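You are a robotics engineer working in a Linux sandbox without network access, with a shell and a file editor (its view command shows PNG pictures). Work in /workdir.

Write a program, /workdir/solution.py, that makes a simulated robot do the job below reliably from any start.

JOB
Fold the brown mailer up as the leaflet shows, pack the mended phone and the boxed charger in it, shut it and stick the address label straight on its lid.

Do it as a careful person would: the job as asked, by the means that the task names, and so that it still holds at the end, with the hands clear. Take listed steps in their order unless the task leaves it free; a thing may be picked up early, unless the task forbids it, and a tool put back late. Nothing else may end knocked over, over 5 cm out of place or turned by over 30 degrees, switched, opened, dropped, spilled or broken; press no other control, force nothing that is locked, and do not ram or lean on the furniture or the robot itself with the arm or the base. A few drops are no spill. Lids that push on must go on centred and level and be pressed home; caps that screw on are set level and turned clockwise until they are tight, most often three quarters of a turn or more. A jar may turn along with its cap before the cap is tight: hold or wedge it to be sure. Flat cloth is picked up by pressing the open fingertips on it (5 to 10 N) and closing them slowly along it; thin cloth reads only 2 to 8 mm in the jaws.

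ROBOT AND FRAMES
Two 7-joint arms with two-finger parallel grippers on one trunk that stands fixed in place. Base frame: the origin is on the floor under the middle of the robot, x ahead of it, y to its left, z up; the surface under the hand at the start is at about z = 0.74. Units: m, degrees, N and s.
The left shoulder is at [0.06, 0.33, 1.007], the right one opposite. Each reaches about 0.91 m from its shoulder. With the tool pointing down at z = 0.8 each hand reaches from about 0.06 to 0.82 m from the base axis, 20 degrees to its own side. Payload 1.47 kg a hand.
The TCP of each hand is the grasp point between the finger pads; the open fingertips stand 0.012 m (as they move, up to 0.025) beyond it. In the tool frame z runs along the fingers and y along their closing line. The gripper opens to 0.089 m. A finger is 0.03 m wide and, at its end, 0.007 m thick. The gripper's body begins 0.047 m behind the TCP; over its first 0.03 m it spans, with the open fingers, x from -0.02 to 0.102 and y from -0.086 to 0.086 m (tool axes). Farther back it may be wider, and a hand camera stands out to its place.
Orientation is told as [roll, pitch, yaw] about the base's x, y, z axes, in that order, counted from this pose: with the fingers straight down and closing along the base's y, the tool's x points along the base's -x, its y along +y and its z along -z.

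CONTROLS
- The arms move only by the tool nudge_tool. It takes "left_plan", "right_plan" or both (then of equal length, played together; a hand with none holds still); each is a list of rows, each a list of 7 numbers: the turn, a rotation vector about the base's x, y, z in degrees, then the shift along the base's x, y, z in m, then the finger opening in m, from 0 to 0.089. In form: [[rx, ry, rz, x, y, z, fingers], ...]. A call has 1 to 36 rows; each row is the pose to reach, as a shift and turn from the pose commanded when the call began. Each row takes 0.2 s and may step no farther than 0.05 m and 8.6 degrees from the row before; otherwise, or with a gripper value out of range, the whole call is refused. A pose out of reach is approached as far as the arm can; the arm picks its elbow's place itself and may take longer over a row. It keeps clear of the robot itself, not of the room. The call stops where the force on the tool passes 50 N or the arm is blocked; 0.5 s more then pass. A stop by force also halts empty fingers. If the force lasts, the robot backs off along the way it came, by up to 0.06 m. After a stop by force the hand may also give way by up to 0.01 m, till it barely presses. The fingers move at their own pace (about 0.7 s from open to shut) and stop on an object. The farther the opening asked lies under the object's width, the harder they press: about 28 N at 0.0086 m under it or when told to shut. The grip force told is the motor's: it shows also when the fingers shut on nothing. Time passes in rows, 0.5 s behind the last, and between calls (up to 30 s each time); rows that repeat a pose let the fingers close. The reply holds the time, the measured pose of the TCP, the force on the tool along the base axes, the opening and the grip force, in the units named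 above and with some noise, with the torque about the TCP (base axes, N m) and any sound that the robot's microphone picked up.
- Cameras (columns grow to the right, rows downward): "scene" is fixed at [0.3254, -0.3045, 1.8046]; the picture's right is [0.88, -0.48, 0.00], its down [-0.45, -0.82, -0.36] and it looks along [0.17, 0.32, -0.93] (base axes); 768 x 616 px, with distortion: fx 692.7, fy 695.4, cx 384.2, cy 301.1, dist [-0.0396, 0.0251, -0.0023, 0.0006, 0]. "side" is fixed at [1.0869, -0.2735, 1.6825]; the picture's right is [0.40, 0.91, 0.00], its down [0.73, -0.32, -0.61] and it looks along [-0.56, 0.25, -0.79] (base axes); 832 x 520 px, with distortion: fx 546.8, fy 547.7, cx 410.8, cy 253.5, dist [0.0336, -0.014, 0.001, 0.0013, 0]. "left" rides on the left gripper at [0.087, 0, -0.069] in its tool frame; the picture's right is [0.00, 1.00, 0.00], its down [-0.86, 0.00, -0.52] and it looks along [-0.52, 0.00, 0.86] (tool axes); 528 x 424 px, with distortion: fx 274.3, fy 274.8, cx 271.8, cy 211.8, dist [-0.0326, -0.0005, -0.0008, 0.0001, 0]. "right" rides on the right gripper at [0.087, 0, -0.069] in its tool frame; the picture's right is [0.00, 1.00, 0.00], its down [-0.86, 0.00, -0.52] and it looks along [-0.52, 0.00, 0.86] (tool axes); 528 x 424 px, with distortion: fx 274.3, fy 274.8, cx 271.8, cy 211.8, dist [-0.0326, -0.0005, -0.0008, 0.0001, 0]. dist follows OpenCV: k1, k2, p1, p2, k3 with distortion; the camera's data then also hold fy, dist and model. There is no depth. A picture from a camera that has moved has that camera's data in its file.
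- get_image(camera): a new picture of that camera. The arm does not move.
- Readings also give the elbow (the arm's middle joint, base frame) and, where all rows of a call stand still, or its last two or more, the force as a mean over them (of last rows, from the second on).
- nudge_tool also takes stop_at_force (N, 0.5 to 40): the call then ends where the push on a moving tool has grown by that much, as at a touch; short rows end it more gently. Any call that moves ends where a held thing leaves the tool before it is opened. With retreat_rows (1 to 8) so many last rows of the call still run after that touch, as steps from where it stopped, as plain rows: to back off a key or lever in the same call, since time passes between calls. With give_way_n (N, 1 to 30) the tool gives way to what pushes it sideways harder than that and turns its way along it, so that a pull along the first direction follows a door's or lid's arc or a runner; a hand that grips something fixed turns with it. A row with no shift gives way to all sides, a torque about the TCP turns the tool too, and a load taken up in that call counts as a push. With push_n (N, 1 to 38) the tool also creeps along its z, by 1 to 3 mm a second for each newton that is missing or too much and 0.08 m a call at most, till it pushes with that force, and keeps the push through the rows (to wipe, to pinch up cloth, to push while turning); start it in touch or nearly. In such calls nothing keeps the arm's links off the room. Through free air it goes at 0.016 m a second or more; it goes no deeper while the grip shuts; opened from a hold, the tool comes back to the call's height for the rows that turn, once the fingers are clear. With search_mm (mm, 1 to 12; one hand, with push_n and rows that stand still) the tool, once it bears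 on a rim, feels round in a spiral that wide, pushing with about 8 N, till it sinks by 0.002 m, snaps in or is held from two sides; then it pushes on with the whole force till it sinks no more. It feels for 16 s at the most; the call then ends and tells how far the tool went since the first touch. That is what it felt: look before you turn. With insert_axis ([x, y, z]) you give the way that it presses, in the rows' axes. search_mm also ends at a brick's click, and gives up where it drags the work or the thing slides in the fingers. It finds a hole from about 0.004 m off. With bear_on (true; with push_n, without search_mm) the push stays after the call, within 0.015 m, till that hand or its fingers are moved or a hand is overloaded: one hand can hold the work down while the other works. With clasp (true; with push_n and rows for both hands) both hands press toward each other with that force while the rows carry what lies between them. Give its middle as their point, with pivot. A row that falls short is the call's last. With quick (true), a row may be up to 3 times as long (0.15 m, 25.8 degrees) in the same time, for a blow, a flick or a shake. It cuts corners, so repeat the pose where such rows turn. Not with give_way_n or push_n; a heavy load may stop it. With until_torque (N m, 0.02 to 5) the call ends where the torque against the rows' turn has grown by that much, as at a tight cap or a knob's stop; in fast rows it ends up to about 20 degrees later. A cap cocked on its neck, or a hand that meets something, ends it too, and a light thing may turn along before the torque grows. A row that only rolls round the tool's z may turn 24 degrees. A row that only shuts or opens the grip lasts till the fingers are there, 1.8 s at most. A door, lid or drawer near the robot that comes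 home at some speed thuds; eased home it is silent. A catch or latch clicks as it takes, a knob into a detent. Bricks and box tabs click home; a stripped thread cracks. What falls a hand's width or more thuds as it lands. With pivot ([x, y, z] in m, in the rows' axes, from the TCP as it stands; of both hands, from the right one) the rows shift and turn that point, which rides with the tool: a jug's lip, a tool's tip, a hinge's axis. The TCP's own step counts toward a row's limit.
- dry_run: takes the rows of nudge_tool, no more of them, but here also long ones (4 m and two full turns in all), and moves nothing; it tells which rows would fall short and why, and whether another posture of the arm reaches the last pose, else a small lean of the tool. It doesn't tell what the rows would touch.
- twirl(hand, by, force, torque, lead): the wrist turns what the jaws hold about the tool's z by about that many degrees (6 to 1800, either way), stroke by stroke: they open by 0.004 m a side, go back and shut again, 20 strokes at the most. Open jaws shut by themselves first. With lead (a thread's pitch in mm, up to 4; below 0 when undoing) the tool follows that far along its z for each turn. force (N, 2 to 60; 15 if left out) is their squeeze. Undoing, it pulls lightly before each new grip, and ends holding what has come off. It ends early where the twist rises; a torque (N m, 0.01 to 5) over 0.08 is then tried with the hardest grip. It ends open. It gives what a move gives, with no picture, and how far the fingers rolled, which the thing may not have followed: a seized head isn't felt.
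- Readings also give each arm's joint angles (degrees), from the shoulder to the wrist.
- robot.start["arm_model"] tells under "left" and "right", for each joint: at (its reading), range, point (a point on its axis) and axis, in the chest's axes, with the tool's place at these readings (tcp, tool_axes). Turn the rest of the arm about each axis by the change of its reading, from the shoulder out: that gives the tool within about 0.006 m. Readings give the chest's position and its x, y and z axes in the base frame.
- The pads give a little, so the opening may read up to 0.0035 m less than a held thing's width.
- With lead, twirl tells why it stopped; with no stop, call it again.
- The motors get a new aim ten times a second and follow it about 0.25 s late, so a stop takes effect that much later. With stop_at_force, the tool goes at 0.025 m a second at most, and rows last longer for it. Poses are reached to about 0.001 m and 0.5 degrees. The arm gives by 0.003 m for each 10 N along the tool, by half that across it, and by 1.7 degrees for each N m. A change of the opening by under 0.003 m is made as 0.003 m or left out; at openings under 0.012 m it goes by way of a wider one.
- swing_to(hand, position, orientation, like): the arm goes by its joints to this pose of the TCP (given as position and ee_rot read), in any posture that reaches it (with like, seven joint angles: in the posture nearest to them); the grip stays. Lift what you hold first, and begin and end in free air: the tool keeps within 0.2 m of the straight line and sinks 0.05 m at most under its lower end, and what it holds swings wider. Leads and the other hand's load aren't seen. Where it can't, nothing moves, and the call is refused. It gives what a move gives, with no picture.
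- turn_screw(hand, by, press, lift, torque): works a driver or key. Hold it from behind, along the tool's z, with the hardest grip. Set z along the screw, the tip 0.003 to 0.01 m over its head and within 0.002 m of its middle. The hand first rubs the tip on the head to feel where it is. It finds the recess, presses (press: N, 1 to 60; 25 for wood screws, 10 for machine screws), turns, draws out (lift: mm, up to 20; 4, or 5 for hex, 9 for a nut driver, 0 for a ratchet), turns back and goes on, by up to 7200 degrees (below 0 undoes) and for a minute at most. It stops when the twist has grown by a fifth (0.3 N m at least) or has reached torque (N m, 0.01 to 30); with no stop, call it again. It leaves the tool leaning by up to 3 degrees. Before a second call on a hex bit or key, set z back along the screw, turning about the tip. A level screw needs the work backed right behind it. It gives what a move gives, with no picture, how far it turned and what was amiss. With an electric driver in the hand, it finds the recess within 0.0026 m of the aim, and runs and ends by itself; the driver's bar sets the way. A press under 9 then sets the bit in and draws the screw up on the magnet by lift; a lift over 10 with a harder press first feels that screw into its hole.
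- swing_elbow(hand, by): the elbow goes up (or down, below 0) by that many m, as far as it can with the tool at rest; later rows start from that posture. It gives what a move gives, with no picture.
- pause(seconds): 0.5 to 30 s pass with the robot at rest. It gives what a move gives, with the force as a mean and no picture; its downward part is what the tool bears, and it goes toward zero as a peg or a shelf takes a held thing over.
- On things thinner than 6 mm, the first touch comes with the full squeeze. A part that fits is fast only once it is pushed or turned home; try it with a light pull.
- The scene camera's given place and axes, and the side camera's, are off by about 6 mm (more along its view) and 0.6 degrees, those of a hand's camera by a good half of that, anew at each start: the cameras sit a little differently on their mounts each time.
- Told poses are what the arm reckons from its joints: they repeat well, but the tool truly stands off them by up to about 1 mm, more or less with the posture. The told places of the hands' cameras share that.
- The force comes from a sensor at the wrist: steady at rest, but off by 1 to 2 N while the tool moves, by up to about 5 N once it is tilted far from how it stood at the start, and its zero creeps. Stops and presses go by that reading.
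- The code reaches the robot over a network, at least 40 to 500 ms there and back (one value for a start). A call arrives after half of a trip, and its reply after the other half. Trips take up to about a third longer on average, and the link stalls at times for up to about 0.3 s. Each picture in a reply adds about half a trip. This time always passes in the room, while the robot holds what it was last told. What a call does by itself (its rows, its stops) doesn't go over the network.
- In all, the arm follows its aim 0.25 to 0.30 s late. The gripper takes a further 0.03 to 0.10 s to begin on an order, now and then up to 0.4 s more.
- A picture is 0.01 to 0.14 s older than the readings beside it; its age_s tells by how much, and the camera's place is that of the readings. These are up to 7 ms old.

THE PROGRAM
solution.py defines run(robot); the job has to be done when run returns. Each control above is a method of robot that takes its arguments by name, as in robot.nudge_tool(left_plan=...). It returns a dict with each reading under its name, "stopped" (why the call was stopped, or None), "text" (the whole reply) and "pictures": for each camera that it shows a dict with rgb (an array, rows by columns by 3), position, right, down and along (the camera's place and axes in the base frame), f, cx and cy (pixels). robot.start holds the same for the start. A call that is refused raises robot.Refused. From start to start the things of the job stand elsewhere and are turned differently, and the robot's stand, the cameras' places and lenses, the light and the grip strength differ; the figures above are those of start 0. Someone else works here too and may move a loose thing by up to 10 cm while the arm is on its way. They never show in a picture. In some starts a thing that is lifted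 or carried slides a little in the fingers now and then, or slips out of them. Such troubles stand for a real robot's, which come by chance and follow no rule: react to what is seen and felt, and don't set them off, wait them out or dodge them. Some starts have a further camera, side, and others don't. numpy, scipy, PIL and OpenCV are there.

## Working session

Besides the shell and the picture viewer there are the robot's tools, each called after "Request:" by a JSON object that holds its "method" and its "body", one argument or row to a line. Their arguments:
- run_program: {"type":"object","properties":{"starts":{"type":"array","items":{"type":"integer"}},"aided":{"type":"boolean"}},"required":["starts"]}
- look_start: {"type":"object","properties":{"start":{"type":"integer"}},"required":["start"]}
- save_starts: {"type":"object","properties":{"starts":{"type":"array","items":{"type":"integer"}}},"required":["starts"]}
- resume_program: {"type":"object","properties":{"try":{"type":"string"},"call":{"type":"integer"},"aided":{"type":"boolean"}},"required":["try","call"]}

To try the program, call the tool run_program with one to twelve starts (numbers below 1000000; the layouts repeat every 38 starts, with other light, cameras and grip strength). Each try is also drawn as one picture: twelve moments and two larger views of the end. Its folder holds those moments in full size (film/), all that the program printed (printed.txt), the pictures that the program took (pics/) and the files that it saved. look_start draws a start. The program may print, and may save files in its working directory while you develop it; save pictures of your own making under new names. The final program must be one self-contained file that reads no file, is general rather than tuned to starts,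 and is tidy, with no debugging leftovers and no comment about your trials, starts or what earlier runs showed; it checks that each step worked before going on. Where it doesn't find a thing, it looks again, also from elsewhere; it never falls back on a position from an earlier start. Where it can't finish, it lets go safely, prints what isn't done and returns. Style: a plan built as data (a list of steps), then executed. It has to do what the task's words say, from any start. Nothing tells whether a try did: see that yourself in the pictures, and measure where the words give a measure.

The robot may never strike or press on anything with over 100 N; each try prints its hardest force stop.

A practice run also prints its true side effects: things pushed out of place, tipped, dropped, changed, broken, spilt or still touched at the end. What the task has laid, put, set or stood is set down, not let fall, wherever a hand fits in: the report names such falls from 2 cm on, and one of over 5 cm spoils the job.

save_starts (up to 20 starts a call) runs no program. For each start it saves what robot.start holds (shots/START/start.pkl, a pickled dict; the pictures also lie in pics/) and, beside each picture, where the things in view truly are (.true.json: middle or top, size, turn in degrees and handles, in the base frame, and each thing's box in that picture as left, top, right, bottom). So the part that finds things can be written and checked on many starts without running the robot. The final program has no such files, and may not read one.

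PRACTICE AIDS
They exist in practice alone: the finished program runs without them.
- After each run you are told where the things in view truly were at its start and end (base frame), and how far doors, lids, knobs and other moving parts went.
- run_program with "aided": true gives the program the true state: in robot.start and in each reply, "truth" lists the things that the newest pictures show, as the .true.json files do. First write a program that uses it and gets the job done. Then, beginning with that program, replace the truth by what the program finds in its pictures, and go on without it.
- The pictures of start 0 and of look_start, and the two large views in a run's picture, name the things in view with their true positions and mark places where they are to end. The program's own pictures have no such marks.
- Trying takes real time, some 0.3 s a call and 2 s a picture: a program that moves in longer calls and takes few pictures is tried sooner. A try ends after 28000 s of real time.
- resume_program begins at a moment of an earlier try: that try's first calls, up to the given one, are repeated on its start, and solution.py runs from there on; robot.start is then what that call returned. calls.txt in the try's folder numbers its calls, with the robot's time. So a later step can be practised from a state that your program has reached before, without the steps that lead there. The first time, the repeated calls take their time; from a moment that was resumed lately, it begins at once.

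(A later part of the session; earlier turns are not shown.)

Request:
{"method": "run_program", "body": {
  "starts": [43,54,58,50],
  "aided": true
}}

```text
start 43: the program ran to its end; ended at 684 s after 491 calls; force stops 1, the hardest at 50 N; side effects: none; picture: runs/086_start43/film.png
truly, at the start (base frame, m): brown mailer middle [0.543, 0.072, 0.741], turned -89.0 degrees; mended phone middle [0.687, -0.282, 0.754], turned 139.0 degrees; brown mailer inside top [0.547, 0.072, 0.743], turned -89.0 degrees; boxed charger middle [0.764, -0.194, 0.756], turned 139.0 degrees; address label middle [0.672, 0.381, 0.815], turned -55.0 degrees; brown mailer left front ear middle [0.461, 0.183, 0.741], turned to -0.0 degrees (shut 90.0, open 0.0); brown mailer front wall middle [0.461, 0.071, 0.741], turned to 0.0 degrees (shut 90.0, open 0.0); brown mailer left outer wall middle [0.541, 0.196, 0.741], turned to -0.0 degrees (shut 90.0, open 0.0); brown mailer left wall top middle [0.541, 0.229, 0.741], turned to -0.0 degrees (shut 90.0, open 0.0); brown mailer left inner wall middle [0.54, 0.262, 0.741], turned to -0.0 degrees (shut 90.0, open 0.0); brown mailer left back ear middle [0.622, 0.185, 0.741], turned to 0.0 degrees (shut 90.0, open 0.0); brown mailer right front ear middle [0.463, -0.042, 0.741], turned to -0.0 degrees (shut 90.0, open 0.0); brown mailer back wall middle [0.625, 0.073, 0.741], turned to -0.0 degrees (shut 90.0, open 0.0); brown mailer right outer wall middle [0.544, -0.052, 0.741], turned to -0.0 degrees (shut 90.0, open 0.0); brown mailer right wall top middle [0.544, -0.086, 0.741], turned to -0.0 degrees (shut 90.0, open 0.0); brown mailer left lid wing middle [0.704, 0.178, 0.741], turned to 0.0 degrees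 (shut 90.0, open 0.0)
truly, at the end (base frame, m): brown mailer middle [0.51, -0.022, 0.741], turned -88.0 degrees; address label middle [0.515, -0.021, 0.804], turned -88.0 degrees; brown mailer right wall top middle [0.512, -0.112, 0.802], turned to 91.3 degrees (shut 90.0, open 0.0); brown mailer right lid wing middle [0.514, -0.103, 0.78], turned to 92.7 degrees (shut 90.0, open 0.0); brown mailer right outer wall middle [0.512, -0.116, 0.772], turned to 89.5 degrees (shut 90.0, open 0.0); brown mailer right inner wall middle [0.512, -0.109, 0.773], turned to 88.1 degrees (shut 90.0, open 0.0); brown mailer left lid wing middle [0.509, 0.08, 0.812], turned to -26.0 degrees (shut 90.0, open 0.0); brown mailer lid middle [0.511, -0.022, 0.803], turned to 90.3 degrees (shut 90.0, open 0.0); brown mailer left wall top middle [0.507, 0.068, 0.802], turned to 94.9 degrees (shut 90.0, open 0.0); brown mailer tuck flap middle [0.461, -0.024, 0.775], turned to 89.2 degrees (shut 90.0, open 0.0); brown mailer front wall middle [0.458, -0.024, 0.772], turned to 89.3 degrees (shut 90.0, open 0.0); brown mailer back wall middle [0.561, -0.021, 0.772], turned to 89.7 degrees (shut 90.0, open 0.0); brown mailer left outer wall middle [0.507, 0.071, 0.772], turned to 89.5 degrees (shut 90.0, open 0.0); yellow job board middle [0.723, -0.241, 0.743], turned 139.0 degrees; label feeder middle [0.721, 0.415, 0.777], turned -55.0 degrees
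truly, parts that move: brown mailer left front ear turns from 90 (shut) to 0 (open) degrees: -0 at the start, -15.6 to 168.6 on the way, 89.4 at the end; brown mailer front wall turns from 90 (shut) to 0 (open) degrees: 0 at the start, -0.2 to 142.2 on the way, 89.3 at the end; brown mailer left outer wall turns from 90 (shut) to 0 (open) degrees: -0 at the start, -0 to 90.4 on the way, 89.5 at the end; brown mailer left wall top turns from 90 (shut) to 0 (open) degrees: -0 at the start, -0.6 to 95.8 on the way, 94.9 at the end; brown mailer left inner wall turns from 90 (shut) to 0 (open) degrees: -0 at the start, -0 to 120.2 on the way, 84.3 at the end; brown mailer left back ear turns from 90 (shut) to 0 (open) degrees: 0 at the start, -29.4 to 146.3 on the way, 89.4 at the end; brown mailer right front ear turns from 90 (shut) to 0 (open) degrees: -0 at the start, -15.6 to 166.5 on the way, 89.4 at the end; brown mailer back wall turns from 90 (shut) to 0 (open) degrees: -0 at the start, -0 to 147.6 on the way, 89.7 at the end
find the things: done
crease the back wall: stopped in row 11 (left hand): the force on the tool passed its limit at 50 N (the readings are from after the stop); the commanded pose is now the measured one
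crease the back wall: done
stand the back wall up: done
stand the front wall up: done
fold the right front ear in: done
fold the right back ear in: done
raise the right side: done
fold the left front ear in: done
fold the left back ear in: done
raise the left side: done
stand the long walls upright: done
roll the left wall down and lock it: done
roll the right wall down and lock it: done
set the box where there is room: done
fold the left wing: done
fold the right wing: done
fold the tuck flap: done
pack the phone: done
pack the charger: done
shut the lid: done
lay the label on the lid: done
The label lies 6 mm off the middle of the lid and 0.1 degrees askew.
press the label down: done

start 54: the program ran to its end; ended at 583 s after 419 calls; force stops 0; side effects: none; picture: runs/086_start54/film.png
truly, at the start (base frame, m): brown mailer middle [0.535, 0.082, 0.741], turned -62.0 degrees; mended phone middle [0.671, -0.34, 0.754], turned -110.0 degrees; brown mailer inside top [0.538, 0.084, 0.743], turned -62.0 degrees; boxed charger middle [0.562, -0.299, 0.756], turned -110.0 degrees; address label middle [0.439, 0.382, 0.815], turned -83.0 degrees; brown mailer left front ear middle [0.411, 0.145, 0.741], turned to -0.0 degrees (shut 90.0, open 0.0); brown mailer left wall top middle [0.462, 0.222, 0.741], turned to -0.0 degrees (shut 90.0, open 0.0); brown mailer left outer wall middle [0.477, 0.192, 0.741], turned to -0.0 degrees (shut 90.0, open 0.0); brown mailer left inner wall middle [0.446, 0.251, 0.741], turned to -0.0 degrees (shut 90.0, open 0.0); brown mailer left back ear middle [0.554, 0.219, 0.741], turned to 0.0 degrees (shut 90.0, open 0.0); brown mailer front wall middle [0.462, 0.044, 0.741], turned to 0.0 degrees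 (shut 90.0, open 0.0); label feeder middle [0.498, 0.389, 0.777], turned -83.0 degrees; brown mailer back wall middle [0.607, 0.12, 0.741], turned to -0.0 degrees (shut 90.0, open 0.0); brown mailer right front ear middle [0.515, -0.055, 0.741], turned to -0.0 degrees (shut 90.0, open 0.0); brown mailer left lid wing middle [0.63, 0.25, 0.741], turned to 0.0 degrees (shut 90.0, open 0.0); brown mailer right inner wall middle [0.623, -0.087, 0.741], turned to -0.0 degrees (shut 90.0, open 0.0)
truly, at the end (base frame, m): brown mailer middle [0.496, -0.023, 0.741], turned -90.0 degrees; mended phone middle [0.671, -0.34, 0.754], turned -110.0 degrees; brown mailer inside top [0.5, -0.023, 0.743], turned -90.0 degrees; boxed charger middle [0.562, -0.299, 0.756], turned -110.0 degrees; address label middle [0.439, 0.382, 0.815], turned -83.0 degrees; brown mailer left lid wing middle [0.568, 0.059, 0.853], turned to 91.6 degrees (shut 90.0, open 0.0); brown mailer right lid wing middle [0.57, -0.103, 0.853], turned to 93.0 degrees (shut 90.0, open 0.0); brown mailer left wall top middle [0.496, 0.068, 0.803], turned to 88.1 degrees (shut 90.0, open 0.0); brown mailer right wall top middle [0.497, -0.113, 0.802], turned to 91.6 degrees (shut 90.0, open 0.0); brown mailer left outer wall middle [0.496, 0.071, 0.772], turned to 89.5 degrees (shut 90.0, open 0.0); brown mailer right outer wall middle [0.497, -0.116, 0.772], turned to 89.5 degrees (shut 90.0, open 0.0); brown mailer left inner wall middle [0.496, 0.064, 0.773], turned to 91.2 degrees (shut 90.0, open 0.0); brown mailer left front ear middle [0.466, 0.067, 0.771], turned to 89.4 degrees (shut 90.0, open 0.0); brown mailer right inner wall middle [0.497, -0.109, 0.773], turned to 87.8 degrees (shut 90.0, open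 0.0); brown mailer right front ear middle [0.468, -0.113, 0.771], turned to 89.4 degrees (shut 90.0, open 0.0); brown mailer left back ear middle [0.525, 0.068, 0.771], turned to 89.4 degrees (shut 90.0, open 0.0)
truly, parts that move: brown mailer left front ear turns from 90 (shut) to 0 (open) degrees: -0 at the start, -4.9 to 161.4 on the way, 89.4 at the end; brown mailer left wall top turns from 90 (shut) to 0 (open) degrees: -0 at the start, -11.5 to 92.4 on the way, 88.1 at the end; brown mailer left outer wall turns from 90 (shut) to 0 (open) degrees: -0 at the start, -0 to 90.5 on the way, 89.5 at the end; brown mailer left inner wall turns from 90 (shut) to 0 (open) degrees: -0 at the start, -0 to 122.8 on the way, 91.2 at the end; brown mailer left back ear turns from 90 (shut) to 0 (open) degrees: 0 at the start, -30 to 147.1 on the way, 89.4 at the end; brown mailer front wall turns from 90 (shut) to 0 (open) degrees: 0 at the start, -0.2 to 137.3 on the way, 88.9 at the end; brown mailer back wall turns from 90 (shut) to 0 (open) degrees: -0 at the start, -0 to 147.8 on the way, 89.3 at the end; brown mailer right front ear turns from 90 (shut) to 0 (open) degrees: -0 at the start, -4.9 to 160.8 on the way, 89.4 at the end
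find the things: done
crease the back wall: done
stand the back wall up: done
stand the front wall up: done
fold the right front ear in: done
fold the right back ear in: done
raise the right side: done
fold the left front ear in: done
fold the left back ear in: done
raise the left side: done
stand the long walls upright: done
roll the left wall down and lock it: done
roll the right wall down and lock it: done
set the box where there is room: done
fold the left wing: done
fold the right wing: done
fold the tuck flap: done
pack the phone: the phone is not in sight
pack the phone: the phone is not in sight
pack the phone: the phone is not in sight
Not done: pack the phone; pack the charger; shut the lid; lay the label on the lid; press the label down

start 58: the program ran to its end; ended at 673 s after 447 calls; force stops 0; side effects: none; picture: runs/086_start58/film.png
truly, at the start (base frame, m): brown mailer middle [0.434, -0.06, 0.741], turned -45.0 degrees; mended phone middle [0.585, -0.359, 0.754], turned -86.0 degrees; brown mailer inside top [0.437, -0.057, 0.743], turned -45.0 degrees; boxed charger middle [0.468, -0.367, 0.756], turned -86.0 degrees; address label middle [0.426, 0.228, 0.815], turned -53.0 degrees; brown mailer lid middle [0.55, 0.055, 0.741], turned to -0.0 degrees (shut 90.0, open 0.0); brown mailer left lid wing middle [0.476, 0.129, 0.741], turned to 0.0 degrees (shut 90.0, open 0.0); brown mailer tuck flap middle [0.604, 0.108, 0.741], turned to -0.0 degrees (shut 90.0, open 0.0); brown mailer back wall middle [0.493, -0.002, 0.741], turned to -0.0 degrees (shut 90.0, open 0.0); brown mailer left back ear middle [0.412, 0.077, 0.741], turned to 0.0 degrees (shut 90.0, open 0.0); label feeder middle [0.474, 0.264, 0.777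], turned -53.0 degrees; brown mailer right lid wing middle [0.623, -0.02, 0.741], turned to 0.0 degrees (shut 90.0, open 0.0); yellow job board middle [0.53, -0.363, 0.743], turned -86.0 degrees; brown mailer left outer wall middle [0.347, 0.028, 0.741], turned to -0.0 degrees (shut 90.0, open 0.0); brown mailer right back ear middle [0.571, -0.083, 0.741], turned to 0.0 degrees (shut 90.0, open 0.0); brown mailer left wall top middle [0.323, 0.052, 0.741], turned to -0.0 degrees (shut 90.0, open 0.0)
truly, at the end (base frame, m): brown mailer middle [0.501, -0.025, 0.741], turned -90.0 degrees; mended phone middle [0.585, -0.359, 0.754], turned -86.0 degrees; brown mailer inside top [0.505, -0.025, 0.743], turned -90.0 degrees; boxed charger middle [0.468, -0.367, 0.756], turned -86.0 degrees; address label middle [0.426, 0.228, 0.815], turned -53.0 degrees; brown mailer left lid wing middle [0.572, 0.057, 0.854], turned to 93.2 degrees (shut 90.0, open 0.0); brown mailer right lid wing middle [0.573, -0.105, 0.854], turned to 93.3 degrees (shut 90.0, open 0.0); brown mailer left wall top middle [0.5, 0.065, 0.802], turned to 91.4 degrees (shut 90.0, open 0.0); brown mailer right wall top middle [0.501, -0.115, 0.803], turned to 89.1 degrees (shut 90.0, open 0.0); label feeder middle [0.474, 0.264, 0.777], turned -53.0 degrees; brown mailer left outer wall middle [0.5, 0.069, 0.772], turned to 89.5 degrees (shut 90.0, open 0.0); brown mailer right outer wall middle [0.501, -0.118, 0.772], turned to 89.5 degrees (shut 90.0, open 0.0); brown mailer left inner wall middle [0.5, 0.062, 0.773], turned to 87.9 degrees (shut 90.0, open 0.0); brown mailer left front ear middle [0.47, 0.065, 0.771], turned to 89.4 degrees (shut 90.0, open 0.0); brown mailer right inner wall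 middle [0.501, -0.111, 0.773], turned to 90.2 degrees (shut 90.0, open 0.0); brown mailer right front ear middle [0.472, -0.115, 0.771], turned to 89.4 degrees (shut 90.0, open 0.0)
truly, parts that move: brown mailer lid turns from 90 (shut) to 0 (open) degrees: -0 at the start, -88.2 to 7.5 on the way, -44.2 at the end; brown mailer left lid wing turns from 90 (shut) to 0 (open) degrees: 0 at the start, -1 to 172 on the way, 93.2 at the end; brown mailer tuck flap turns from 90 (shut) to 0 (open) degrees: -0 at the start, -0 to 107.9 on the way, 54.5 at the end; brown mailer back wall turns from 90 (shut) to 0 (open) degrees: -0 at the start, -0 to 148.5 on the way, 89.3 at the end; brown mailer left back ear turns from 90 (shut) to 0 (open) degrees: 0 at the start, -32.6 to 149.4 on the way, 89.4 at the end; brown mailer right lid wing turns from 90 (shut) to 0 (open) degrees: 0 at the start, 0 to 172 on the way, 93.3 at the end; brown mailer left outer wall turns from 90 (shut) to 0 (open) degrees: -0 at the start, -1.1 to 90.5 on the way, 89.5 at the end; brown mailer right back ear turns from 90 (shut) to 0 (open) degrees: 0 at the start, -32.6 to 151 on the way, 89.4 at the end
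find the things: done
crease the back wall: done
stand the back wall up: done
stand the front wall up: done
fold the right front ear in: done
fold the right back ear in: done
raise the right side: done
fold the left front ear in: done
fold the left back ear in: done
raise the left side: done
stand the long walls upright: done
roll the left wall down and lock it: done
roll the right wall down and lock it: done
set the box where there is room: done
fold the left wing: done
fold the right wing: done
fold the tuck flap: not folded far enough: tuck flap, lid
fold the tuck flap: the tuck flap is not between the fingers
fold the tuck flap: the tuck flap is not between the fingers
Not done: fold the tuck flap; pack the phone; pack the charger; shut the lid; lay the label on the lid; press the label down

start 50: the program ran to its end; ended at 834 s after 449 calls; force stops 0; side effects: none; picture: runs/086_start50/film.png
truly, at the start (base frame, m): brown mailer middle [0.586, -0.029, 0.741], turned -86.0 degrees; mended phone middle [0.789, -0.461, 0.754], turned -146.0 degrees; brown mailer inside top [0.59, -0.029, 0.743], turned -86.0 degrees; boxed charger middle [0.723, -0.364, 0.756], turned -146.0 degrees; address label middle [0.74, 0.292, 0.815], turned -113.0 degrees; brown mailer left front ear middle [0.498, 0.077, 0.741], turned to -0.0 degrees (shut 90.0, open 0.0); brown mailer front wall middle [0.505, -0.035, 0.741], turned to 0.0 degrees (shut 90.0, open 0.0); brown mailer left outer wall middle [0.577, 0.094, 0.741], turned to -0.0 degrees (shut 90.0, open 0.0); brown mailer left wall top middle [0.575, 0.128, 0.741], turned to -0.0 degrees (shut 90.0, open 0.0); brown mailer left inner wall middle [0.572, 0.161, 0.741], turned to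 -0.0 degrees (shut 90.0, open 0.0); brown mailer right inner wall middle [0.6, -0.22, 0.741], turned to -0.0 degrees (shut 90.0, open 0.0); brown mailer left back ear middle [0.658, 0.089, 0.741], turned to 0.0 degrees (shut 90.0, open 0.0); brown mailer right front ear middle [0.514, -0.148, 0.741], turned to -0.0 degrees (shut 90.0, open 0.0); brown mailer right wall top middle [0.598, -0.187, 0.741], turned to -0.0 degrees (shut 90.0, open 0.0); brown mailer back wall middle [0.668, -0.023, 0.741], turned to -0.0 degrees (shut 90.0, open 0.0); brown mailer right outer wall middle [0.595, -0.153, 0.741], turned to -0.0 degrees (shut 90.0, open 0.0)
truly, at the end (base frame, m): brown mailer middle [0.536, -0.025, 0.741], turned -89.0 degrees; mended phone middle [0.536, -0.026, 0.751], turned -179.0 degrees; brown mailer inside top [0.54, -0.025, 0.743], turned -89.0 degrees; boxed charger middle [0.537, -0.025, 0.769], turned -88.0 degrees; address label middle [0.74, 0.292, 0.815], turned -113.0 degrees; brown mailer left lid wing middle [0.534, 0.078, 0.815], turned to -24.1 degrees (shut 90.0, open 0.0); brown mailer right wall top middle [0.538, -0.115, 0.803], turned to 90.2 degrees (shut 90.0, open 0.0); brown mailer left wall top middle [0.534, 0.066, 0.802], turned to 95.1 degrees (shut 90.0, open 0.0); brown mailer right lid wing middle [0.537, -0.105, 0.783], turned to 94.0 degrees (shut 90.0, open 0.0); brown mailer right outer wall middle [0.538, -0.118, 0.772], turned to 89.5 degrees (shut 90.0, open 0.0); brown mailer left outer wall middle [0.534, 0.069, 0.772], turned to 89.5 degrees (shut 90.0, open 0.0); brown mailer right inner wall middle [0.538, -0.111, 0.773], turned to 89.1 degrees (shut 90.0, open 0.0); brown mailer left inner wall middle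 [0.534, 0.062, 0.772], turned to 84.2 degrees (shut 90.0, open 0.0); brown mailer lid middle [0.536, -0.025, 0.806], turned to 85.2 degrees (shut 90.0, open 0.0); brown mailer tuck flap middle [0.487, -0.026, 0.782], turned to 94.1 degrees (shut 90.0, open 0.0); brown mailer front wall middle [0.484, -0.026, 0.772], turned to 89.1 degrees (shut 90.0, open 0.0)
truly, parts that move: brown mailer left front ear turns from 90 (shut) to 0 (open) degrees: -0 at the start, -12.3 to 165.1 on the way, 89.4 at the end; brown mailer front wall turns from 90 (shut) to 0 (open) degrees: 0 at the start, -0.2 to 140.9 on the way, 89.1 at the end; brown mailer left outer wall turns from 90 (shut) to 0 (open) degrees: -0 at the start, -0 to 90.5 on the way, 89.5 at the end; brown mailer left wall top turns from 90 (shut) to 0 (open) degrees: -0 at the start, -3.7 to 96.1 on the way, 95.1 at the end; brown mailer left inner wall turns from 90 (shut) to 0 (open) degrees: -0 at the start, -0 to 120.9 on the way, 84.2 at the end; brown mailer right inner wall turns from 90 (shut) to 0 (open) degrees: -0 at the start, -0 to 121.3 on the way, 89.1 at the end; brown mailer left back ear turns from 90 (shut) to 0 (open) degrees: 0 at the start, -27.9 to 146.1 on the way, 89.4 at the end; brown mailer right front ear turns from 90 (shut) to 0 (open) degrees: -0 at the start, -12.3 to 167.5 on the way, 89.4 at the end
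find the things: done
crease the back wall: done
stand the back wall up: done
stand the front wall up: done
fold the right front ear in: done
fold the right back ear in: not folded far enough: right back ear
fold the right back ear in: done
raise the right side: done
fold the left front ear in: done
fold the left back ear in: done
raise the left side: done
stand the long walls upright: done
roll the left wall down and lock it: done
roll the right wall down and lock it: done
set the box where there is room: done
fold the left wing: done
fold the right wing: done
fold the tuck flap: done
pack the phone: done
pack the charger: done
shut the lid: not folded far enough: lid, tuck flap
shut the lid: the lid does not lean back far enough to be forked
shut the lid: the lid does not lean back far enough to be forked
Not done: shut the lid; lay the label on the lid; press the label down
```

```bash
cd /workdir; cut -c1-250 runs/086_start43/log.txt | sed -e 's/ |.*//' | grep -v '^      '
```

```text
== find the things @0
  3   21s survey [survey] 1158/1184 s0.63 s0.73 s0.76 s0.81 edge 429.5{'board': [725.0, -240.0, 139.0], 'feeder': [711.0, 409.0, 34.0], 'phone': [688.0, -281.0, 229.0], 'charger': [765.0, -193.0, 139.0]} 543 72 0.6 e(-0.4 0.5 0.2) 
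== crease the back wall @18
  4   37s track [crease_back_wall/drag_blank] 352/358  543 72 0.6 e(-0.6 0.4 0.1) 
  5   40s track [crease_back_wall/drag_blank] 198/198  543 72 0.6 e(-0.6 0.3 0.1) 
   note[crease_back_wall/drag_blank]: ['stopped in row 11 (left hand): the force on the tool passed its limit at 50 N (the readings are from after the stop); the commanded pose is now the measured one']
  6   60s track [let_go] 89/420 405/413  528 23 -0.3 e(0.0 0.3 -0.1) 
   AMISS stopped in row 11 (left hand): the force on the tool passed its limit at 50 N (the readings are from after the stop); the commanded pose is now the measured one
== crease the back wall @41
  7   64s track [crease_back_wall/drag_blank] 344/350  528 23 -0.3 e(-0.1 0.5 -0.1) 
  8   66s track [crease_back_wall/drag_blank] 187/187  528 23 -0.3 e(-0.1 0.4 -0.1) 
  9   73s track [crease_back_wall/drag_blank] 188/188  515 -15 -0.3 e(-0.3 0.5 -0.2) 
 10   80s track [crease_back_wall/drag_blank] 180/180  510 -19 -0.6 e(-0.4 0.3 0.3) 
 11   93s track [crease_back_wall] 134/134  512 -18 0.0 e(-0.0 0.4 -0.3) 
   note[crease_back_wall/lift]: ['stopped in row 3 (right hand): the held thing left the tool; the commanded pose is now the measured one']
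 12  114s track [] 273/280  513 -15 -2.0 e(-0.9 -0.0 -0.1) B=35 
== stand the back wall up @85
 13  127s track [stand_back_wall] 192/195  514 -16 -2.2 e(0.2 0.2 0.1) B=35 
 14  150s track [] 195/200  513 -16 -2.0 e(-0.3 0.4 -0.2) B=80 lbe=-11 
== stand the front wall up @105
 15  162s track [take_base] 210/218  513 -16 -2.0 e(-0.4 0.9 -0.2) B=80 rbe=-11 
 16  169s track [take_base] 140/144  515 -15 -2.0 e(-0.6 0.8 -0.3) B=78 lbe=-11 rbe=-11 
   note[release_base/lift]: ['stopped in row 3 (right hand): the held thing left the tool; the commanded pose is now the measured one']
 17  187s track [] 303/317  517 -14 -3.0 e(-0.8 0.6 0.2) F=77 B=78 lbe=-11 
== fold the right front ear in @128
 18  195s track [carry/take_front_wall] 268/276  517 -14 -3.0 e(-0.7 0.2 0.1) lbe=-11 
 19  201s track [carry/take_front_wall] 225/231  510 -15 -2.8 e(-0.8 0.7 0.1) F=85 B=75 lbe=-11 
 20  208s track [ready_side/carry] 180/186  457 -13 0.0 e(-0.4 0.6 -0.2) lbe=-11 rbe=-11 
 21  210s track [take_base] 187/193  457 -13 0.0 e(-0.4 0.4 -0.2) lbe=-11 rbe=-11 
 22  217s track [take_base] 126/129  458 -14 0.0 e(0.1 0.9 -0.2) F=77 B=74 lbe=-11 rbe=-11 
 23  228s track [] 119/119  459 -14 -0.2 e(0.4 0.8 0.1) F=68 B=74 rfe=86 lbe=-11 rbe=-11 
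== fold the right back ear in @165
 24  238s track [] 144/146  459 -14 -0.2 e(0.3 0.9 0.1) F=69 B=72 rfe=86 lbe=-11 rbe=79 
== raise the right side @171
 25  255s track [] 157/160  460 -14 0.0 e(-0.1 0.5 0.0) F=70 B=72 rfe=86 lbe=-11 rbe=79 
== fold the left front ear in @179
   note[release_base/lift]: ['stopped in row 3 (left hand): the held thing left the tool; the commanded pose is now the measured one']
 26  266s track [take_base] 222/228  460 -14 0.0 e(-0.8 0.9 0.1) rfe=86 lbe=-11 rbe=79 ro=38 
 27  273s track [take_base] 138/143  461 -13 0.0 e(-0.8 0.8 -0.1) F=70 B=72 rfe=86 lbe=-11 rbe=79 ro=38 
 28  284s track [] 114/114  462 -13 0.0 e(-1.1 1.5 -0.2) F=68 B=72 lfe=87 rfe=86 rbe=79 ro=38 
== fold the left back ear in @200
 29  293s track [] 128/128  462 -13 0.0 e(-0.8 1.0 -0.1) F=68 B=69 lfe=87 rfe=86 lbe=76 rbe=78 ro=38 
== raise the left side @206
 30  310s track [] 149/149  464 -13 0.0 e(-0.4 0.4 -0.1) F=70 B=69 lfe=87 rfe=86 rbe=78 ro=38 
== stand the long walls upright @214
   note[release_base/lift]: ['stopped in row 3 (right hand): the held thing left the tool; the commanded pose is now the measured one']
 31  323s track [take_front_wall] 234/237  462 -13 -0.3 e(-0.3 0.8 0.1) rfe=86 lbe=76 rbe=78 lo=38 ro=38 
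 32  328s track [take_front_wall] 190/192  456 -13 0.0 e(-1.2 1.2 -0.1) TILT2 F=79/71 B=69 lfe=87 rfe=86 rbe=78 ro=38 
 33  332s track [square_tray] 231/234  493 -26 0.0 e(-0.2 0.8 -0.1) F=87 B=69 lfe=87 rfe=86 rbe=78 ro=38 
 34  340s track [] 277/285  493 -25 0.0 e(-0.6 1.0 -0.0) F=87 B=81 rfe=86 rbe=79 ro=35 
== roll the left wall down and lock it @239
 35  365s note [roll_side]  second push 495 -26 -0.6 e(-2.6 2.0 0.6) F=86 B=80 lfe=89 rfe=86 lbe=89 rbe=79 lo=89 lt=50 li=110 ro=35 
   note[roll_side]: ['heard: click']
 36  379s track [] 231/250  493 -24 0.0 e(-0.3 -1.1 -0.1) TILT2 F=89 B=87 lfe=89 rfe=86 rbe=79 ro=31 
== roll the right wall down and lock it @261
 37  384s track [take_side_wall] 228/238  491 -25 -0.3 e(0.4 -0.3 -0.1) lfe=89 rfe=86 lo=90 lt=92 li=87 ro=31 
 38  390s track [take_side_wall] 145/147  492 -26 0.0 e(-0.2 0.1 -0.2) F=89 B=87 lfe=90 lbe=90 lo=90 lt=92 li=88 
 39  418s note [roll_side]  second push 493 -26 -0.3 e(-1.8 -0.2 0.1) lfe=90 rfe=90 lbe=90 rbe=90 lo=90 lt=92 li=88 ro=90 rt=58 ri=105 
   note[roll_side]: ['heard: click']
 40  432s track [] 234/254  491 -29 -1.0 e(0.3 1.0 0.7) F=89 B=89 lfe=89 lbe=89 lo=90 lt=93 li=88 
== set the box where there is room @296
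 41  444s track [carry/take_front_wall] 207/210  491 -26 -0.6 e(-2.9 0.4 0.3) F=89 lfe=89 lbe=89 lo=90 lt=91 li=88 ro=90 rt=93 ri=86 
 42  449s track [carry/take_front_wall] 161/264 210/227  489 -27 -0.4 e(-1.3 1.1 0.1) TILT2 F=89 B=89 lo=90 lt=91 li=88 ro=90 rt=93 ri=86 
 43  456s track [carry_box/carry] 250/256  504 -25 0.0 e(0.6 0.3 0.3) F=89 lo=90 lt=91 li=88 ro=90 rt=93 ri=86 
== fold the left wing @318
 44  464s track [take_front_wall] 331/351  504 -25 0.0 e(-0.1 0.1 0.3) F=89 rfe=89 lo=90 lt=91 li=88 ro=90 rt=93 ri=86 
 45  470s track [take_front_wall] 264/335 264/335  506 -24 0.4 e(-0.7 1.2 -0.0) TILT2 F=89 B=89 lfe=89 rfe=89 lo=90 lt=91 li=88 ro=90 rt=93 ri=86 
 46  483s track [] 290/354  508 -24 0.0 e(-0.4 1.7 0.6) TILT3 F=90 B=91 lfe=89 rfe=90 li=89 ro=90 rt=93 ri=87 lw=32/94 
== fold the right wing @337
 47  489s track [take_front_wall] 441/481  504 -25 0.3 e(-0.1 0.2 -0.3) lfe=89 rfe=89 lo=90 lt=91 li=89 ro=90 rt=92 ri=87 lw=32/94 
 48  495s track [take_front_wall] 311/350  507 -26 0.0 e(-0.2 -0.5 -0.0) TILT3 F=90 B=91 lfe=89 rfe=89 lo=90 lt=90 li=89 ri=87 lw=32/94 
 49  508s track [] 258/288  508 -25 0.0 e(-0.7 -0.2 -0.1) TILT2 F=89 B=89 lfe=89 rfe=89 lo=90 lt=90 li=90 ri=87 lw=32/94 rw=93 
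== fold the tuck flap @359
 50  524s track [] 268/300 243/289  508 -26 0.0 e(-0.5 0.1 0.1) TILT2 F=89 B=89 lid=-46/-36 lfe=89 rfe=89 lbe=89 lo=90 lt=90 li=90 rt=92 ri=88 lw=32/91 
== pack the phone @369
 51  530s find [pack] s0.72 phone [687.0, -281.0, 229.0] e(-1.0 -0.5 -0.3) true [0.687, -0.282, 0.754] y139.0 t0 z[0.746, 0.762] 505 -25 0.3 e(2.4 -1.3 -0.2) tuck=54 lfe=89 lbe=89 rbe=89 lo=90 lt=90 li=90 ro=90 rt=92 ri=88 lw=32 rw=93 
 52  537s find [pack/hover_over] s0.68 phone [689.0, -282.0, 229.0] e(-1.0 1.2 0.1) true [0.687, -0.282, 0.754] y139.0 t0 z[0.746, 0.762] 505 -25 0.3 e(2.4 -1.3 -0.2) lid=-45 lbe=89 rbe=89 lo=90 lt=90 li=90 ro=90 rt=92 ri=88 lw=32 rw=93 
 53  545s track [pack] 311/356  505 -25 0.2 e(0.8 -1.0 0.8) F=89 B=89 rfe=89 rbe=89 lo=90 lt=90 ro=90 rt=92 ri=88 lw=32/90 rw=93 
   note[pack/set_down]: ["stopped in row 5 (right hand): the force on the tool changed by as much as was asked; the commanded pose now lies on the row's line, as far along as the tool got"]
 54  555s find [pack] s0.51 phone [506.0, -26.0, -89.0] e(-0.2 0.2 -0.5) true [0.506, -0.026, 0.751] y-178.0 t0 z[0.743, 0.759] 507 -25 1.0 e(-0.5 -0.5 0.1) F=89 B=89 lid=-44 tuck=54 rfe=89 lt=89 li=90 rt=91 ri=88 lw=32 rw=93 
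== pack the charger @396
 55  558s find [pack] s0.74 charger [765.0, -194.0, 139.0] e(-0.7 -0.8 0.2) true [0.764, -0.194, 0.756] y139.0 t0 z[0.746, 0.766] 507 -25 0.6 e(-0.8 -0.8 0.4) lid=-44 lfe=89 rfe=89 rbe=89 lo=90 lt=89 li=90 ro=90 rt=91 ri=88 lw=32 rw=93 
 56  564s find [pack/hover_over] s0.77 charger [765.0, -195.0, 139.0] e(-1.4 -0.1 0.1) true [0.764, -0.194, 0.756] y139.0 t0 z[0.746, 0.766] 507 -25 1.0 e(-0.9 -0.4 0.1) B=89 lid=-44 tuck=54 rbe=89 lo=90 lt=89 li=90 rt=91 lw=32 rw=93 
 57  573s track [pack] 285/338  507 -25 0.6 e(0.1 0.1 0.4) F=89 B=89 rfe=89 rbe=89 lo=90 lt=89 ro=90 rt=91 ri=88 lw=32/91 rw=93 
   note[pack/set_down]: ["stopped in row 6 (right hand): the force on the tool changed by as much as was asked; the commanded pose now lies on the row's line, as far along as the tool got"]
 58  583s find [pack] s0.77 charger [507.0, -24.0, 91.0] e(-0.1 0.1 -0.1) true [0.507, -0.024, 0.769] y91.0 t0 z[0.759, 0.779] 507 -25 1.0 e(-0.0 0.2 0.0) F=89 B=89 lid=-44 tuck=54 lfe=89 lo=90 lt=89 li=90 rt=91 ri=88 lw=32 rw=93 
== shut the lid @420
 59  586s track [shut_lid] 428/478  507 -25 0.6 e(-0.3 0.1 0.2) lfe=89 rfe=89 rbe=89 lo=90 lt=89 li=90 ro=90 rt=91 ri=88 lw=32/91 rw=93 
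 60  612s track [] 356/418  504 -25 1.6 e(-0.5 0.6 0.0) F=89 B=91 lid=88 tuck=91 lfe=89 rfe=89 lbe=89 rbe=90 lo=90 lt=95/88 li=84/91 ro=90 rt=91 ri=88 lw=-26/93 rw=93 
== lay the label on the lid @437
 61  614s find [lay_label] s0.67 s0.67 label [671.0, 382.0, 35.0] e(-0.5 1.2 0.2) true [0.672, 0.381, 0.815] y-55.0 t0 z[0.815, 0.816] 504 -25 1.6 e(-0.5 0.6 0.0) F=89 B=91 lid=88 tuck=91 lo=90 lt=95 ro=90 rt=91 ri=88 lw=-26 rw=93 
 62  619s find [lay_label/peel_label] s0.74 s0.75 label [671.0, 380.0, 35.0] e(-1.3 -0.3 0.1) true [0.672, 0.381, 0.815] y-55.0 t0 z[0.815, 0.816] 504 -25 1.0 e(-0.8 0.7 0.6) F=89 B=91 lid=88 tuck=91 lt=95 ro=90 rt=91 ri=88 lw=-26 rw=93 
 63  630s find [lay_label/peel_label] s0.54 s0.23 s0.08 label None  true [0.646, 0.362, 0.89] y-55.0 t32 z[0.876, 0.904] 504 -25 1.0 e(-0.8 0.7 0.6) F=89 B=91 lid=88 tuck=91 lt=95 ro=90 rt=91 ri=88 lw=-26 rw=93 
 64  633s track [lay_label] 327/397  504 -25 1.6 e(-0.8 0.6 -0.1) F=89 B=91 lid=88 tuck=91 lfe=89 lo=90 lt=95/88 li=84/91 ro=90 rt=91 ri=88 lw=-26/93 rw=93 
 65  636s note [lay_label]  near label [0.512, -0.024, 0.82] y-88.0 t41 504 -25 1.6 e(-0.8 0.6 -0.1) F=89 B=91 lid=88 tuck=91 lfe=89 lo=90 lt=95 li=84 ro=90 rt=91 ri=88 lw=-26 rw=93 
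 66  643s note [lay_label]  pressed label [0.509, -0.025, 0.809] y-88.0 t0 504 -26 1.6 e(-0.8 0.8 -0.1) F=89 B=91 lid=89 tuck=90 lfe=89 lo=90 lt=95 li=84 ro=90 rt=91 ri=88 lw=-26 rw=93 
 67  648s note [lay_label]  withdrawn label [0.509, -0.024, 0.805] y-88.0 t0 504 -26 1.8 e(-1.0 0.8 -0.3) F=89 B=90 lid=90 tuck=90 lfe=89 lo=90 lt=95 li=84 ro=90 rt=91 ri=88 lw=-26 rw=93 
 68  654s find [lay_label] s0.43 s0.08 s0.68 label [508.0, -24.0, 2.0] e(-0.5 0.0 -0.1) true [0.509, -0.024, 0.805] y-88.0 t0 z[0.804, 0.806] 504 -26 1.8 e(-1.0 0.8 -0.3) F=89 B=90 lid=90 tuck=90 lfe=89 lo=90 lt=95 li=84 ro=90 rt=91 ri=88 lw=-26 rw=9
== press the label down @474
 69  684s track [press_label] 265/314  510 -22 1.6 e(-0.2 1.2 0.1) F=89 B=90 lid=90 tuck=89 lo=90 lt=95/88 ro=90 rt=91 ri=88 lw=-26/93 rw=93 
 70  684s find [press_label] s0.43 s0.09 s0.68 label [515.0, -21.0, 2.0] e(0.0 -0.0 -0.4) true [0.515, -0.021, 0.804] y-88.0 t0 z[0.804, 0.805] 510 -22 1.6 e(-0.2 1.2 0.1) F=89 B=90 lid=90 tuck=89 lo=90 lt=95 ro=90 rt=91 ri=88 lw=-26 rw=93 
real 1868.3964092731476
```

```bash
cd /workdir; sed -n '/fold the tuck/,$p' runs/086_start54/log.txt | cut -c1-300; echo; sed -n '/fold the right wing/,$p' runs/086_start58/log.txt | cut -c1-300; echo; sed -n '/fold the tuck/,$p' runs/086_start50/log.txt | cut -c1-300; grep -A3 'right back ear' runs/086_start50/log.txt | cut -c1-250
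```

```text
== fold the tuck flap @366
 52  549s track [] 275/303 273/301  499 -24 0.0 e(-0.6 -1.5 0.3) TILT2 F=89 B=89 lid=-46/-34 lfe=89 rfe=89 lbe=89 lo=90 lt=88 li=91 ri=88 lw=92  | l -53 59 37 F-0 0 6 o2.8 | r 20 -199 220 F0 1 0 o30.1
== pack the phone @376
 53  555s find [pack] s0.20 s0.25 s0.37 phone None  true [0.671, -0.34, 0.754] y-110.0 t0 z[0.746, 0.762] 496 -23 0.3 e(2.3 -2.9 0.0) tuck=54 lfe=89 lbe=89 rbe=89 lo=90 lt=88 li=91 ro=90 rt=92 lw=92 rw=93  | l -20 230 170 F0 -0 -0 o88.9 | r 20 -199 220 F0 0 0 o30.1
 54  562s track [let_go] 406/415  496 -23 0.3 e(-0.2 -1.4 0.1) lfe=89 rfe=89 lbe=89 rbe=89 lo=90 lt=88 li=91 ro=90 rt=92 ri=88 lw=92 rw=93  | l -7 199 199 F-0 -0 0 o39.9 | r -8 -202 200 F0 1 0 o39.9
   AMISS the phone is not in sight
== pack the phone @390
 55  564s find [pack] s0.19 s0.25 s0.37 phone None  true [0.671, -0.34, 0.754] y-110.0 t0 z[0.746, 0.762] 496 -23 0.3 e(-0.2 -1.4 0.1) lfe=89 rfe=89 lbe=89 lo=90 lt=88 li=91 ro=90 rt=92 ri=88 lw=92 rw=93  | l -20 230 170 F0 -0 0 o88.9 | r -8 -202 200 F0 1 0 o39.9
 56  570s track [let_go] 465/480  496 -23 0.3 e(-0.3 -1.2 0.2) lfe=89 rfe=89 lbe=89 lo=90 lt=88 li=91 ro=90 rt=92 ri=88 lw=92 rw=93  | l -10 200 215 F-0 -0 0 o39.9 | r -10 -200 215 F0 1 -0 o39.9
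   AMISS the phone is not in sight
== pack the phone @401
 57  572s find [pack] s0.19 s0.25 s0.37 phone None  true [0.671, -0.34, 0.754] y-110.0 t0 z[0.746, 0.762] 496 -23 0.3 e(-0.3 -1.2 0.2) lfe=89 lbe=89 lo=90 lt=88 li=91 ro=90 rt=92 ri=88 lw=92 rw=93  | l -20 229 170 F-0 -0 -0 o88.9 | r -10 -200 215 F0 1 0 o39.9
 58  578s track [let_go] 494/509  496 -23 0.3 e(-0.2 -1.1 0.1) lfe=89 rfe=89 lbe=89 lo=90 lt=88 li=91 ro=90 rt=92 ri=88 lw=92 rw=93  | l -10 200 230 F-0 -0 0 o39.9 | r -11 -200 230 F0 1 0 o39.9
   AMISS the phone is not in sight
 59  583s track [let_go] 493/506  496 -23 0.3 e(-0.1 -1.0 0.1) lfe=89 rfe=89 lbe=89 lo=90 lt=88 li=91 ro=90 rt=92 ri=88 lw=92 rw=93  | l -10 200 231 F-0 0 0 o39.9 | r -10 -200 231 F1 1 0 o39.9
real 1593.3884723186493

== fold the right wing @372
 53  587s track [take_front_wall] 372/377  497 -25 0.3 e(1.2 -0.7 0.1) rfe=89 lo=90 lt=92 li=87 ro=90 rt=90 ri=90 lw=93  | l -9 201 201 F-0 -0 0 o34.5 | r -7 -198 200 F-0 0 0 o30.0
 54  593s track [take_front_wall] 226/252  501 -26 0.0 e(0.4 -0.7 0.2) TILT2 F=89 B=90 lfe=89 rfe=89 lbe=89 lo=90 lt=92 li=88 lw=93  | l -54 58 37 F-2 2 8 o2.9 | r -10 -197 200 F-0 0 0 o30.0
 55  607s track [] 277/313  502 -26 0.0 e(-0.4 -0.7 0.1) TILT2 F=89 B=90 lfe=89 rfe=89 lbe=89 lo=90 lt=92 li=88 ri=90 lw=93 rw=93  | l -54 58 37 F0 0 6 o2.9 | r -1 -170 200 F-0 0 0 o39.3
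== fold the tuck flap @394
 56  626s track [] 281/305 264/309  502 -26 0.0 e(0.1 -1.2 0.2) TILT2 F=89 B=89 lid=-46/-20 lfe=89 rfe=89 lbe=89 lo=90 lt=92 li=88 rt=89 ri=90 lw=93  | l -54 58 37 F1 -0 6 o2.9 | r 20 -199 220 F-0 -0 0 o30.0
   AMISS not folded far enough: tuck flap, lid
== fold the tuck flap @404
 57  643s track [let_go] 428/465  499 -25 0.6 e(0.5 -1.0 -0.2) lfe=89 rfe=89 lbe=89 lo=90 lt=92 li=88 ro=90 rt=89 ri=90 lw=93 rw=93  | l -7 199 215 F0 -0 -0 o40.0 | r -8 -201 214 F-0 0 0 o40.4
   AMISS the tuck flap is not between the fingers
== fold the tuck flap @417
 58  645s track [take_front_wall] 404/436  499 -25 0.6 e(0.6 -1.0 -0.3) lfe=89 lbe=89 lo=90 lt=92 li=88 ro=90 rt=89 ri=90 lw=93 rw=93  | l -10 199 200 F0 -0 0 o34.1 | r -8 -201 214 F-0 -0 0 o40.4
 59  651s track [take_front_wall] 278/306  501 -25 0.0 e(0.3 -1.0 0.3) F=89 B=89 lid=-45/-21 lfe=89 rfe=89 lbe=89 lo=90 lt=91 li=88 ri=90 lw=93  | l -54 58 37 F-2 2 8 o2.9 | r -10 -200 214 F-0 0 0 o40.4
 60  667s track [let_go] 468/509  501 -25 0.3 e(0.4 -1.1 0.1) lfe=89 rfe=89 lbe=89 lo=90 lt=91 li=88 ro=90 rt=89 ri=90 lw=93 rw=93  | l -9 200 230 F-0 0 0 o40.0 | r -10 -201 229 F-0 0 0 o40.0
   AMISS the tuck flap is not between the fingers
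 61  672s track [let_go] 473/506  501 -25 0.3 e(0.5 -1.2 0.1) lfe=89 rfe=89 lo=90 lt=91 li=88 ro=90 rt=89 ri=90 lw=93 rw=93  | l -9 200 230 F-0 0 -0 o40.0 | r -11 -200 231 F-0 0 0 o40.0
real 1849.1656081676483

== fold the tuck flap @342
 48  678s track [] 214/252 224/261  544 -26 0.0 e(-0.2 0.6 -0.7) TILT2 F=89 B=89 lid=-46/-33 lfe=89 rfe=89 lbe=89 lo=90 lt=89 li=90 rt=91 ri=89 lw=35/93  | l -54 57 36 F1 -1 6 o2.8 | r 19 -199 220 F-1 -1 0 o30.1
== pack the phone @352
 49  687s find [pack] s0.73 phone [788.0, -460.0, -56.0] e(-1.4 -0.4 0.2) true [0.789, -0.461, 0.754] y-146.0 t0 z[0.746, 0.762] 541 -25 0.0 e(3.3 -1.1 -0.7) tuck=55 lfe=89 lbe=89 rbe=89 lo=90 lt=89 li=90 ro=90 rt=91 ri=89 lw=35 rw=94  | l -20 230 170 F0 -1 1 o88.9 | r 19 -199 220 F-1 -0 -0 o30.1
 50  694s find [pack/hover_over] s0.87 phone [789.0, -460.0, -56.0] e(-0.6 0.3 0.1) true [0.789, -0.461, 0.754] y-146.0 t0 z[0.746, 0.762] 541 -25 0.0 e(3.6 -0.9 -0.7) F=89 B=89 lid=-46 tuck=55 lbe=89 lo=90 lt=89 li=90 lw=35 rw=94  | l -20 230 170 F0 -0 1 o88.9 | r 249 -431 60 F-1 0 -0 o83.6
 51  706s track [pack] 187/237 170/221  541 -25 0.0 e(-0.0 -0.2 -0.0) F=89 B=89 rfe=89 rbe=89 lo=90 lt=89 ro=90 rt=91 ri=89 lw=35/93 rw=94  | l -13 229 170 F0 -0 1 o88.9 | r -24 -181 45 F-1 -0 -2 o58.1
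   note[pack/set_down]: ["stopped in row 5 (right hand): the force on the tool changed by as much as was asked; the commanded pose now lies on the row's line, as far along as the tool got"]
 52  720s find [pack] s0.60 phone [541.0, -25.0, -90.0] e(0.0 0.5 -0.1) true [0.541, -0.025, 0.751] y180.0 t0 z[0.743, 0.759] 541 -24 0.0 e(-0.5 -1.0 -0.0) F=89 B=89 lid=-45 tuck=55 lfe=89 lo=90 lt=89 li=91 rt=90 ri=89 lw=35 rw=94  | l -13 229 170 F0 -0 1 o88.9 | r -10 1 126 F-1 -0 -0 o66.5
== pack the charger @379
 53  727s find [pack] s0.74 charger [722.0, -363.0, -146.0] e(0.1 -0.8 -0.3) true [0.723, -0.364, 0.756] y-146.0 t0 z[0.746, 0.766] 541 -24 0.0 e(-0.2 -0.7 -0.0) lfe=89 rfe=89 rbe=89 lo=90 lt=89 li=91 ro=90 rt=90 ri=89 lw=35 rw=94  | l -20 230 169 F-0 -0 1 o88.9 | r -25 -198 161 F-1 -0 -0 o66.5
 54  735s find [pack/hover_over] s0.81 charger [724.0, -363.0, -146.0] e(-0.7 -0.1 0.1) true [0.723, -0.364, 0.756] y-146.0 t0 z[0.746, 0.766] 541 -24 0.0 e(-0.5 -1.0 -0.0) F=89 B=89 lid=-45 tuck=55 lfe=89 lbe=89 rbe=89 lo=90 lt=89 li=91 lw=35 rw=94  | l -20 229 169 F-0 -0 1 o88.9 | r 181 -337 60 F-
 55  746s track [pack] 204/227  541 -24 0.0 e(0.2 -0.1 0.3) F=89 B=89 rfe=89 rbe=89 lo=90 lt=89 ro=90 rt=90 ri=89 lw=35/93 rw=94  | l -19 229 169 F0 -0 1 o88.9 | r -27 -179 40 F-0 -1 -0 o36.0
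   note[pack/set_down]: ["stopped in row 6 (right hand): the force on the tool changed by as much as was asked; the commanded pose now lies on the row's line, as far along as the tool got"]
 56  760s find [pack] s0.82 charger [542.0, -24.0, -89.0] e(-0.7 0.1 -0.3) true [0.542, -0.025, 0.769] y-89.0 t0 z[0.759, 0.779] 541 -24 0.0 e(0.1 -0.2 0.3) F=89 B=89 lid=-45 tuck=55 lfe=89 lo=90 lt=89 li=91 rt=90 ri=89 lw=35 rw=94  | l -19 229 169 F0 -0 1 o88.9 | r -10 0 121 F-1 -0 -0 o44.1
== shut the lid @403
 57  769s track [shut_lid] 243/266  541 -24 0.0 e(0.5 0.2 0.3) lfe=89 rfe=89 rbe=89 lo=90 lt=89 li=91 ro=90 rt=90 ri=89 lw=35/93 rw=94  | l -20 229 169 F0 -0 1 o88.9 | r -25 -199 170 F-1 -0 -0 o44.1
 58  800s track [] 330/377 347/391  536 -25 1.3 e(-0.1 0.8 -0.1) B=91 lid=85/43 tuck=94/73 lfe=89 rfe=89 lbe=89 rbe=90 lo=90 lt=95/88 li=84/91 ro=90 rt=90 ri=89 lw=-24/93 rw=94  | l 93 168 135 F1 1 1 o0.0 | r 4 -170 170 F-0 -0 -0 o68.9
   AMISS not folded far enough: lid, tuck flap
== shut the lid @420
 59  803s track [shut_lid] 263/296  536 -25 1.3 e(-0.0 0.7 -0.2) B=91 lid=85/55 lo=90 lt=95/88 li=84/91 ro=90 rt=90 ri=89 lw=-24/93 rw=94  | l 93 168 135 F1 1 1 o0.0 | r -25 -199 170 F-1 -1 -0 o43.7
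 60  813s track [let_go] 245/294  536 -25 1.3 e(-0.3 0.8 0.1) F=89 lid=85/42 tuck=94/73 lo=90 lt=95/88 li=84/91 ro=90 rt=90 ri=89 lw=-24/93 rw=94  | l -9 200 214 F0 -1 1 o0.0 | r -10 -200 215 F-0 -0 -0 o39.5
   AMISS the lid does not lean back far enough to be forked
== shut the lid @431
 61  817s track [shut_lid] 227/254  536 -25 1.3 e(0.0 0.3 0.1) F=89 lid=85/53 tuck=94/73 lo=90 lt=95/88 li=84/91 ro=90 rt=90 ri=89 lw=-24/93 rw=94  | l -9 200 214 F0 -1 1 o0.0 | r -26 -200 170 F-0 -0 -0 o43.7
 62  824s track [let_go] 240/309 240/309  536 -25 1.3 e(-0.1 0.4 -0.0) F=89 lid=85/42 tuck=94/73 lo=90 lt=95/88 li=84/91 ro=90 rt=90 ri=89 lw=-24/93 rw=94  | l -11 200 230 F0 -0 1 o39.9 | r -10 -201 229 F-0 -0 -0 o39.5
   AMISS the lid does not lean back far enough to be forked
 63  832s track [let_go] 241/310 241/310  536 -25 1.3 e(-0.2 0.8 -0.0) F=89 lid=85/41 tuck=94/73 lo=90 lt=95/88 li=84/91 ro=90 rt=90 ri=89 lw=-24/93 rw=94  | l -10 200 230 F0 -1 1 o39.9 | r -9 -199 230 F-0 -1 -1 o39.5
real 2128.170833349228
== fold the right back ear in @142
 21  285s track [] 143/143 138/139  507 -51 0.1 e(0.0 0.4 -0.1) F=69 B=73 rfe=88 lbe=-11 rbe=79/52  | l 0 35 2 F-5 3 21 o45.5 | r 10 -159 68 F-0 0 1 o0.0
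   AMISS not folded far enough: right back ear
== fold the right back ear in @148
 22  298s track [] 143/143  507 -51 0.0 e(-0.1 0.6 -0.1) F=70 B=69 rfe=88 lbe=-11 rbe=83  | l 0 35 3 F-3 2 20 o45.5 | r 11 -158 68 F-1 0 1 o0.0
== raise the right side @154
 23  318s track [] 162/166  508 -50 0.0 e(0.2 -0.1 0.1) F=70 B=69 rfe=88 lbe=-11 rbe=83  | l 1 35 2 F-2 3 21 o45.5 | r -73 -144 140 F-1 2 -1 o0.0
```

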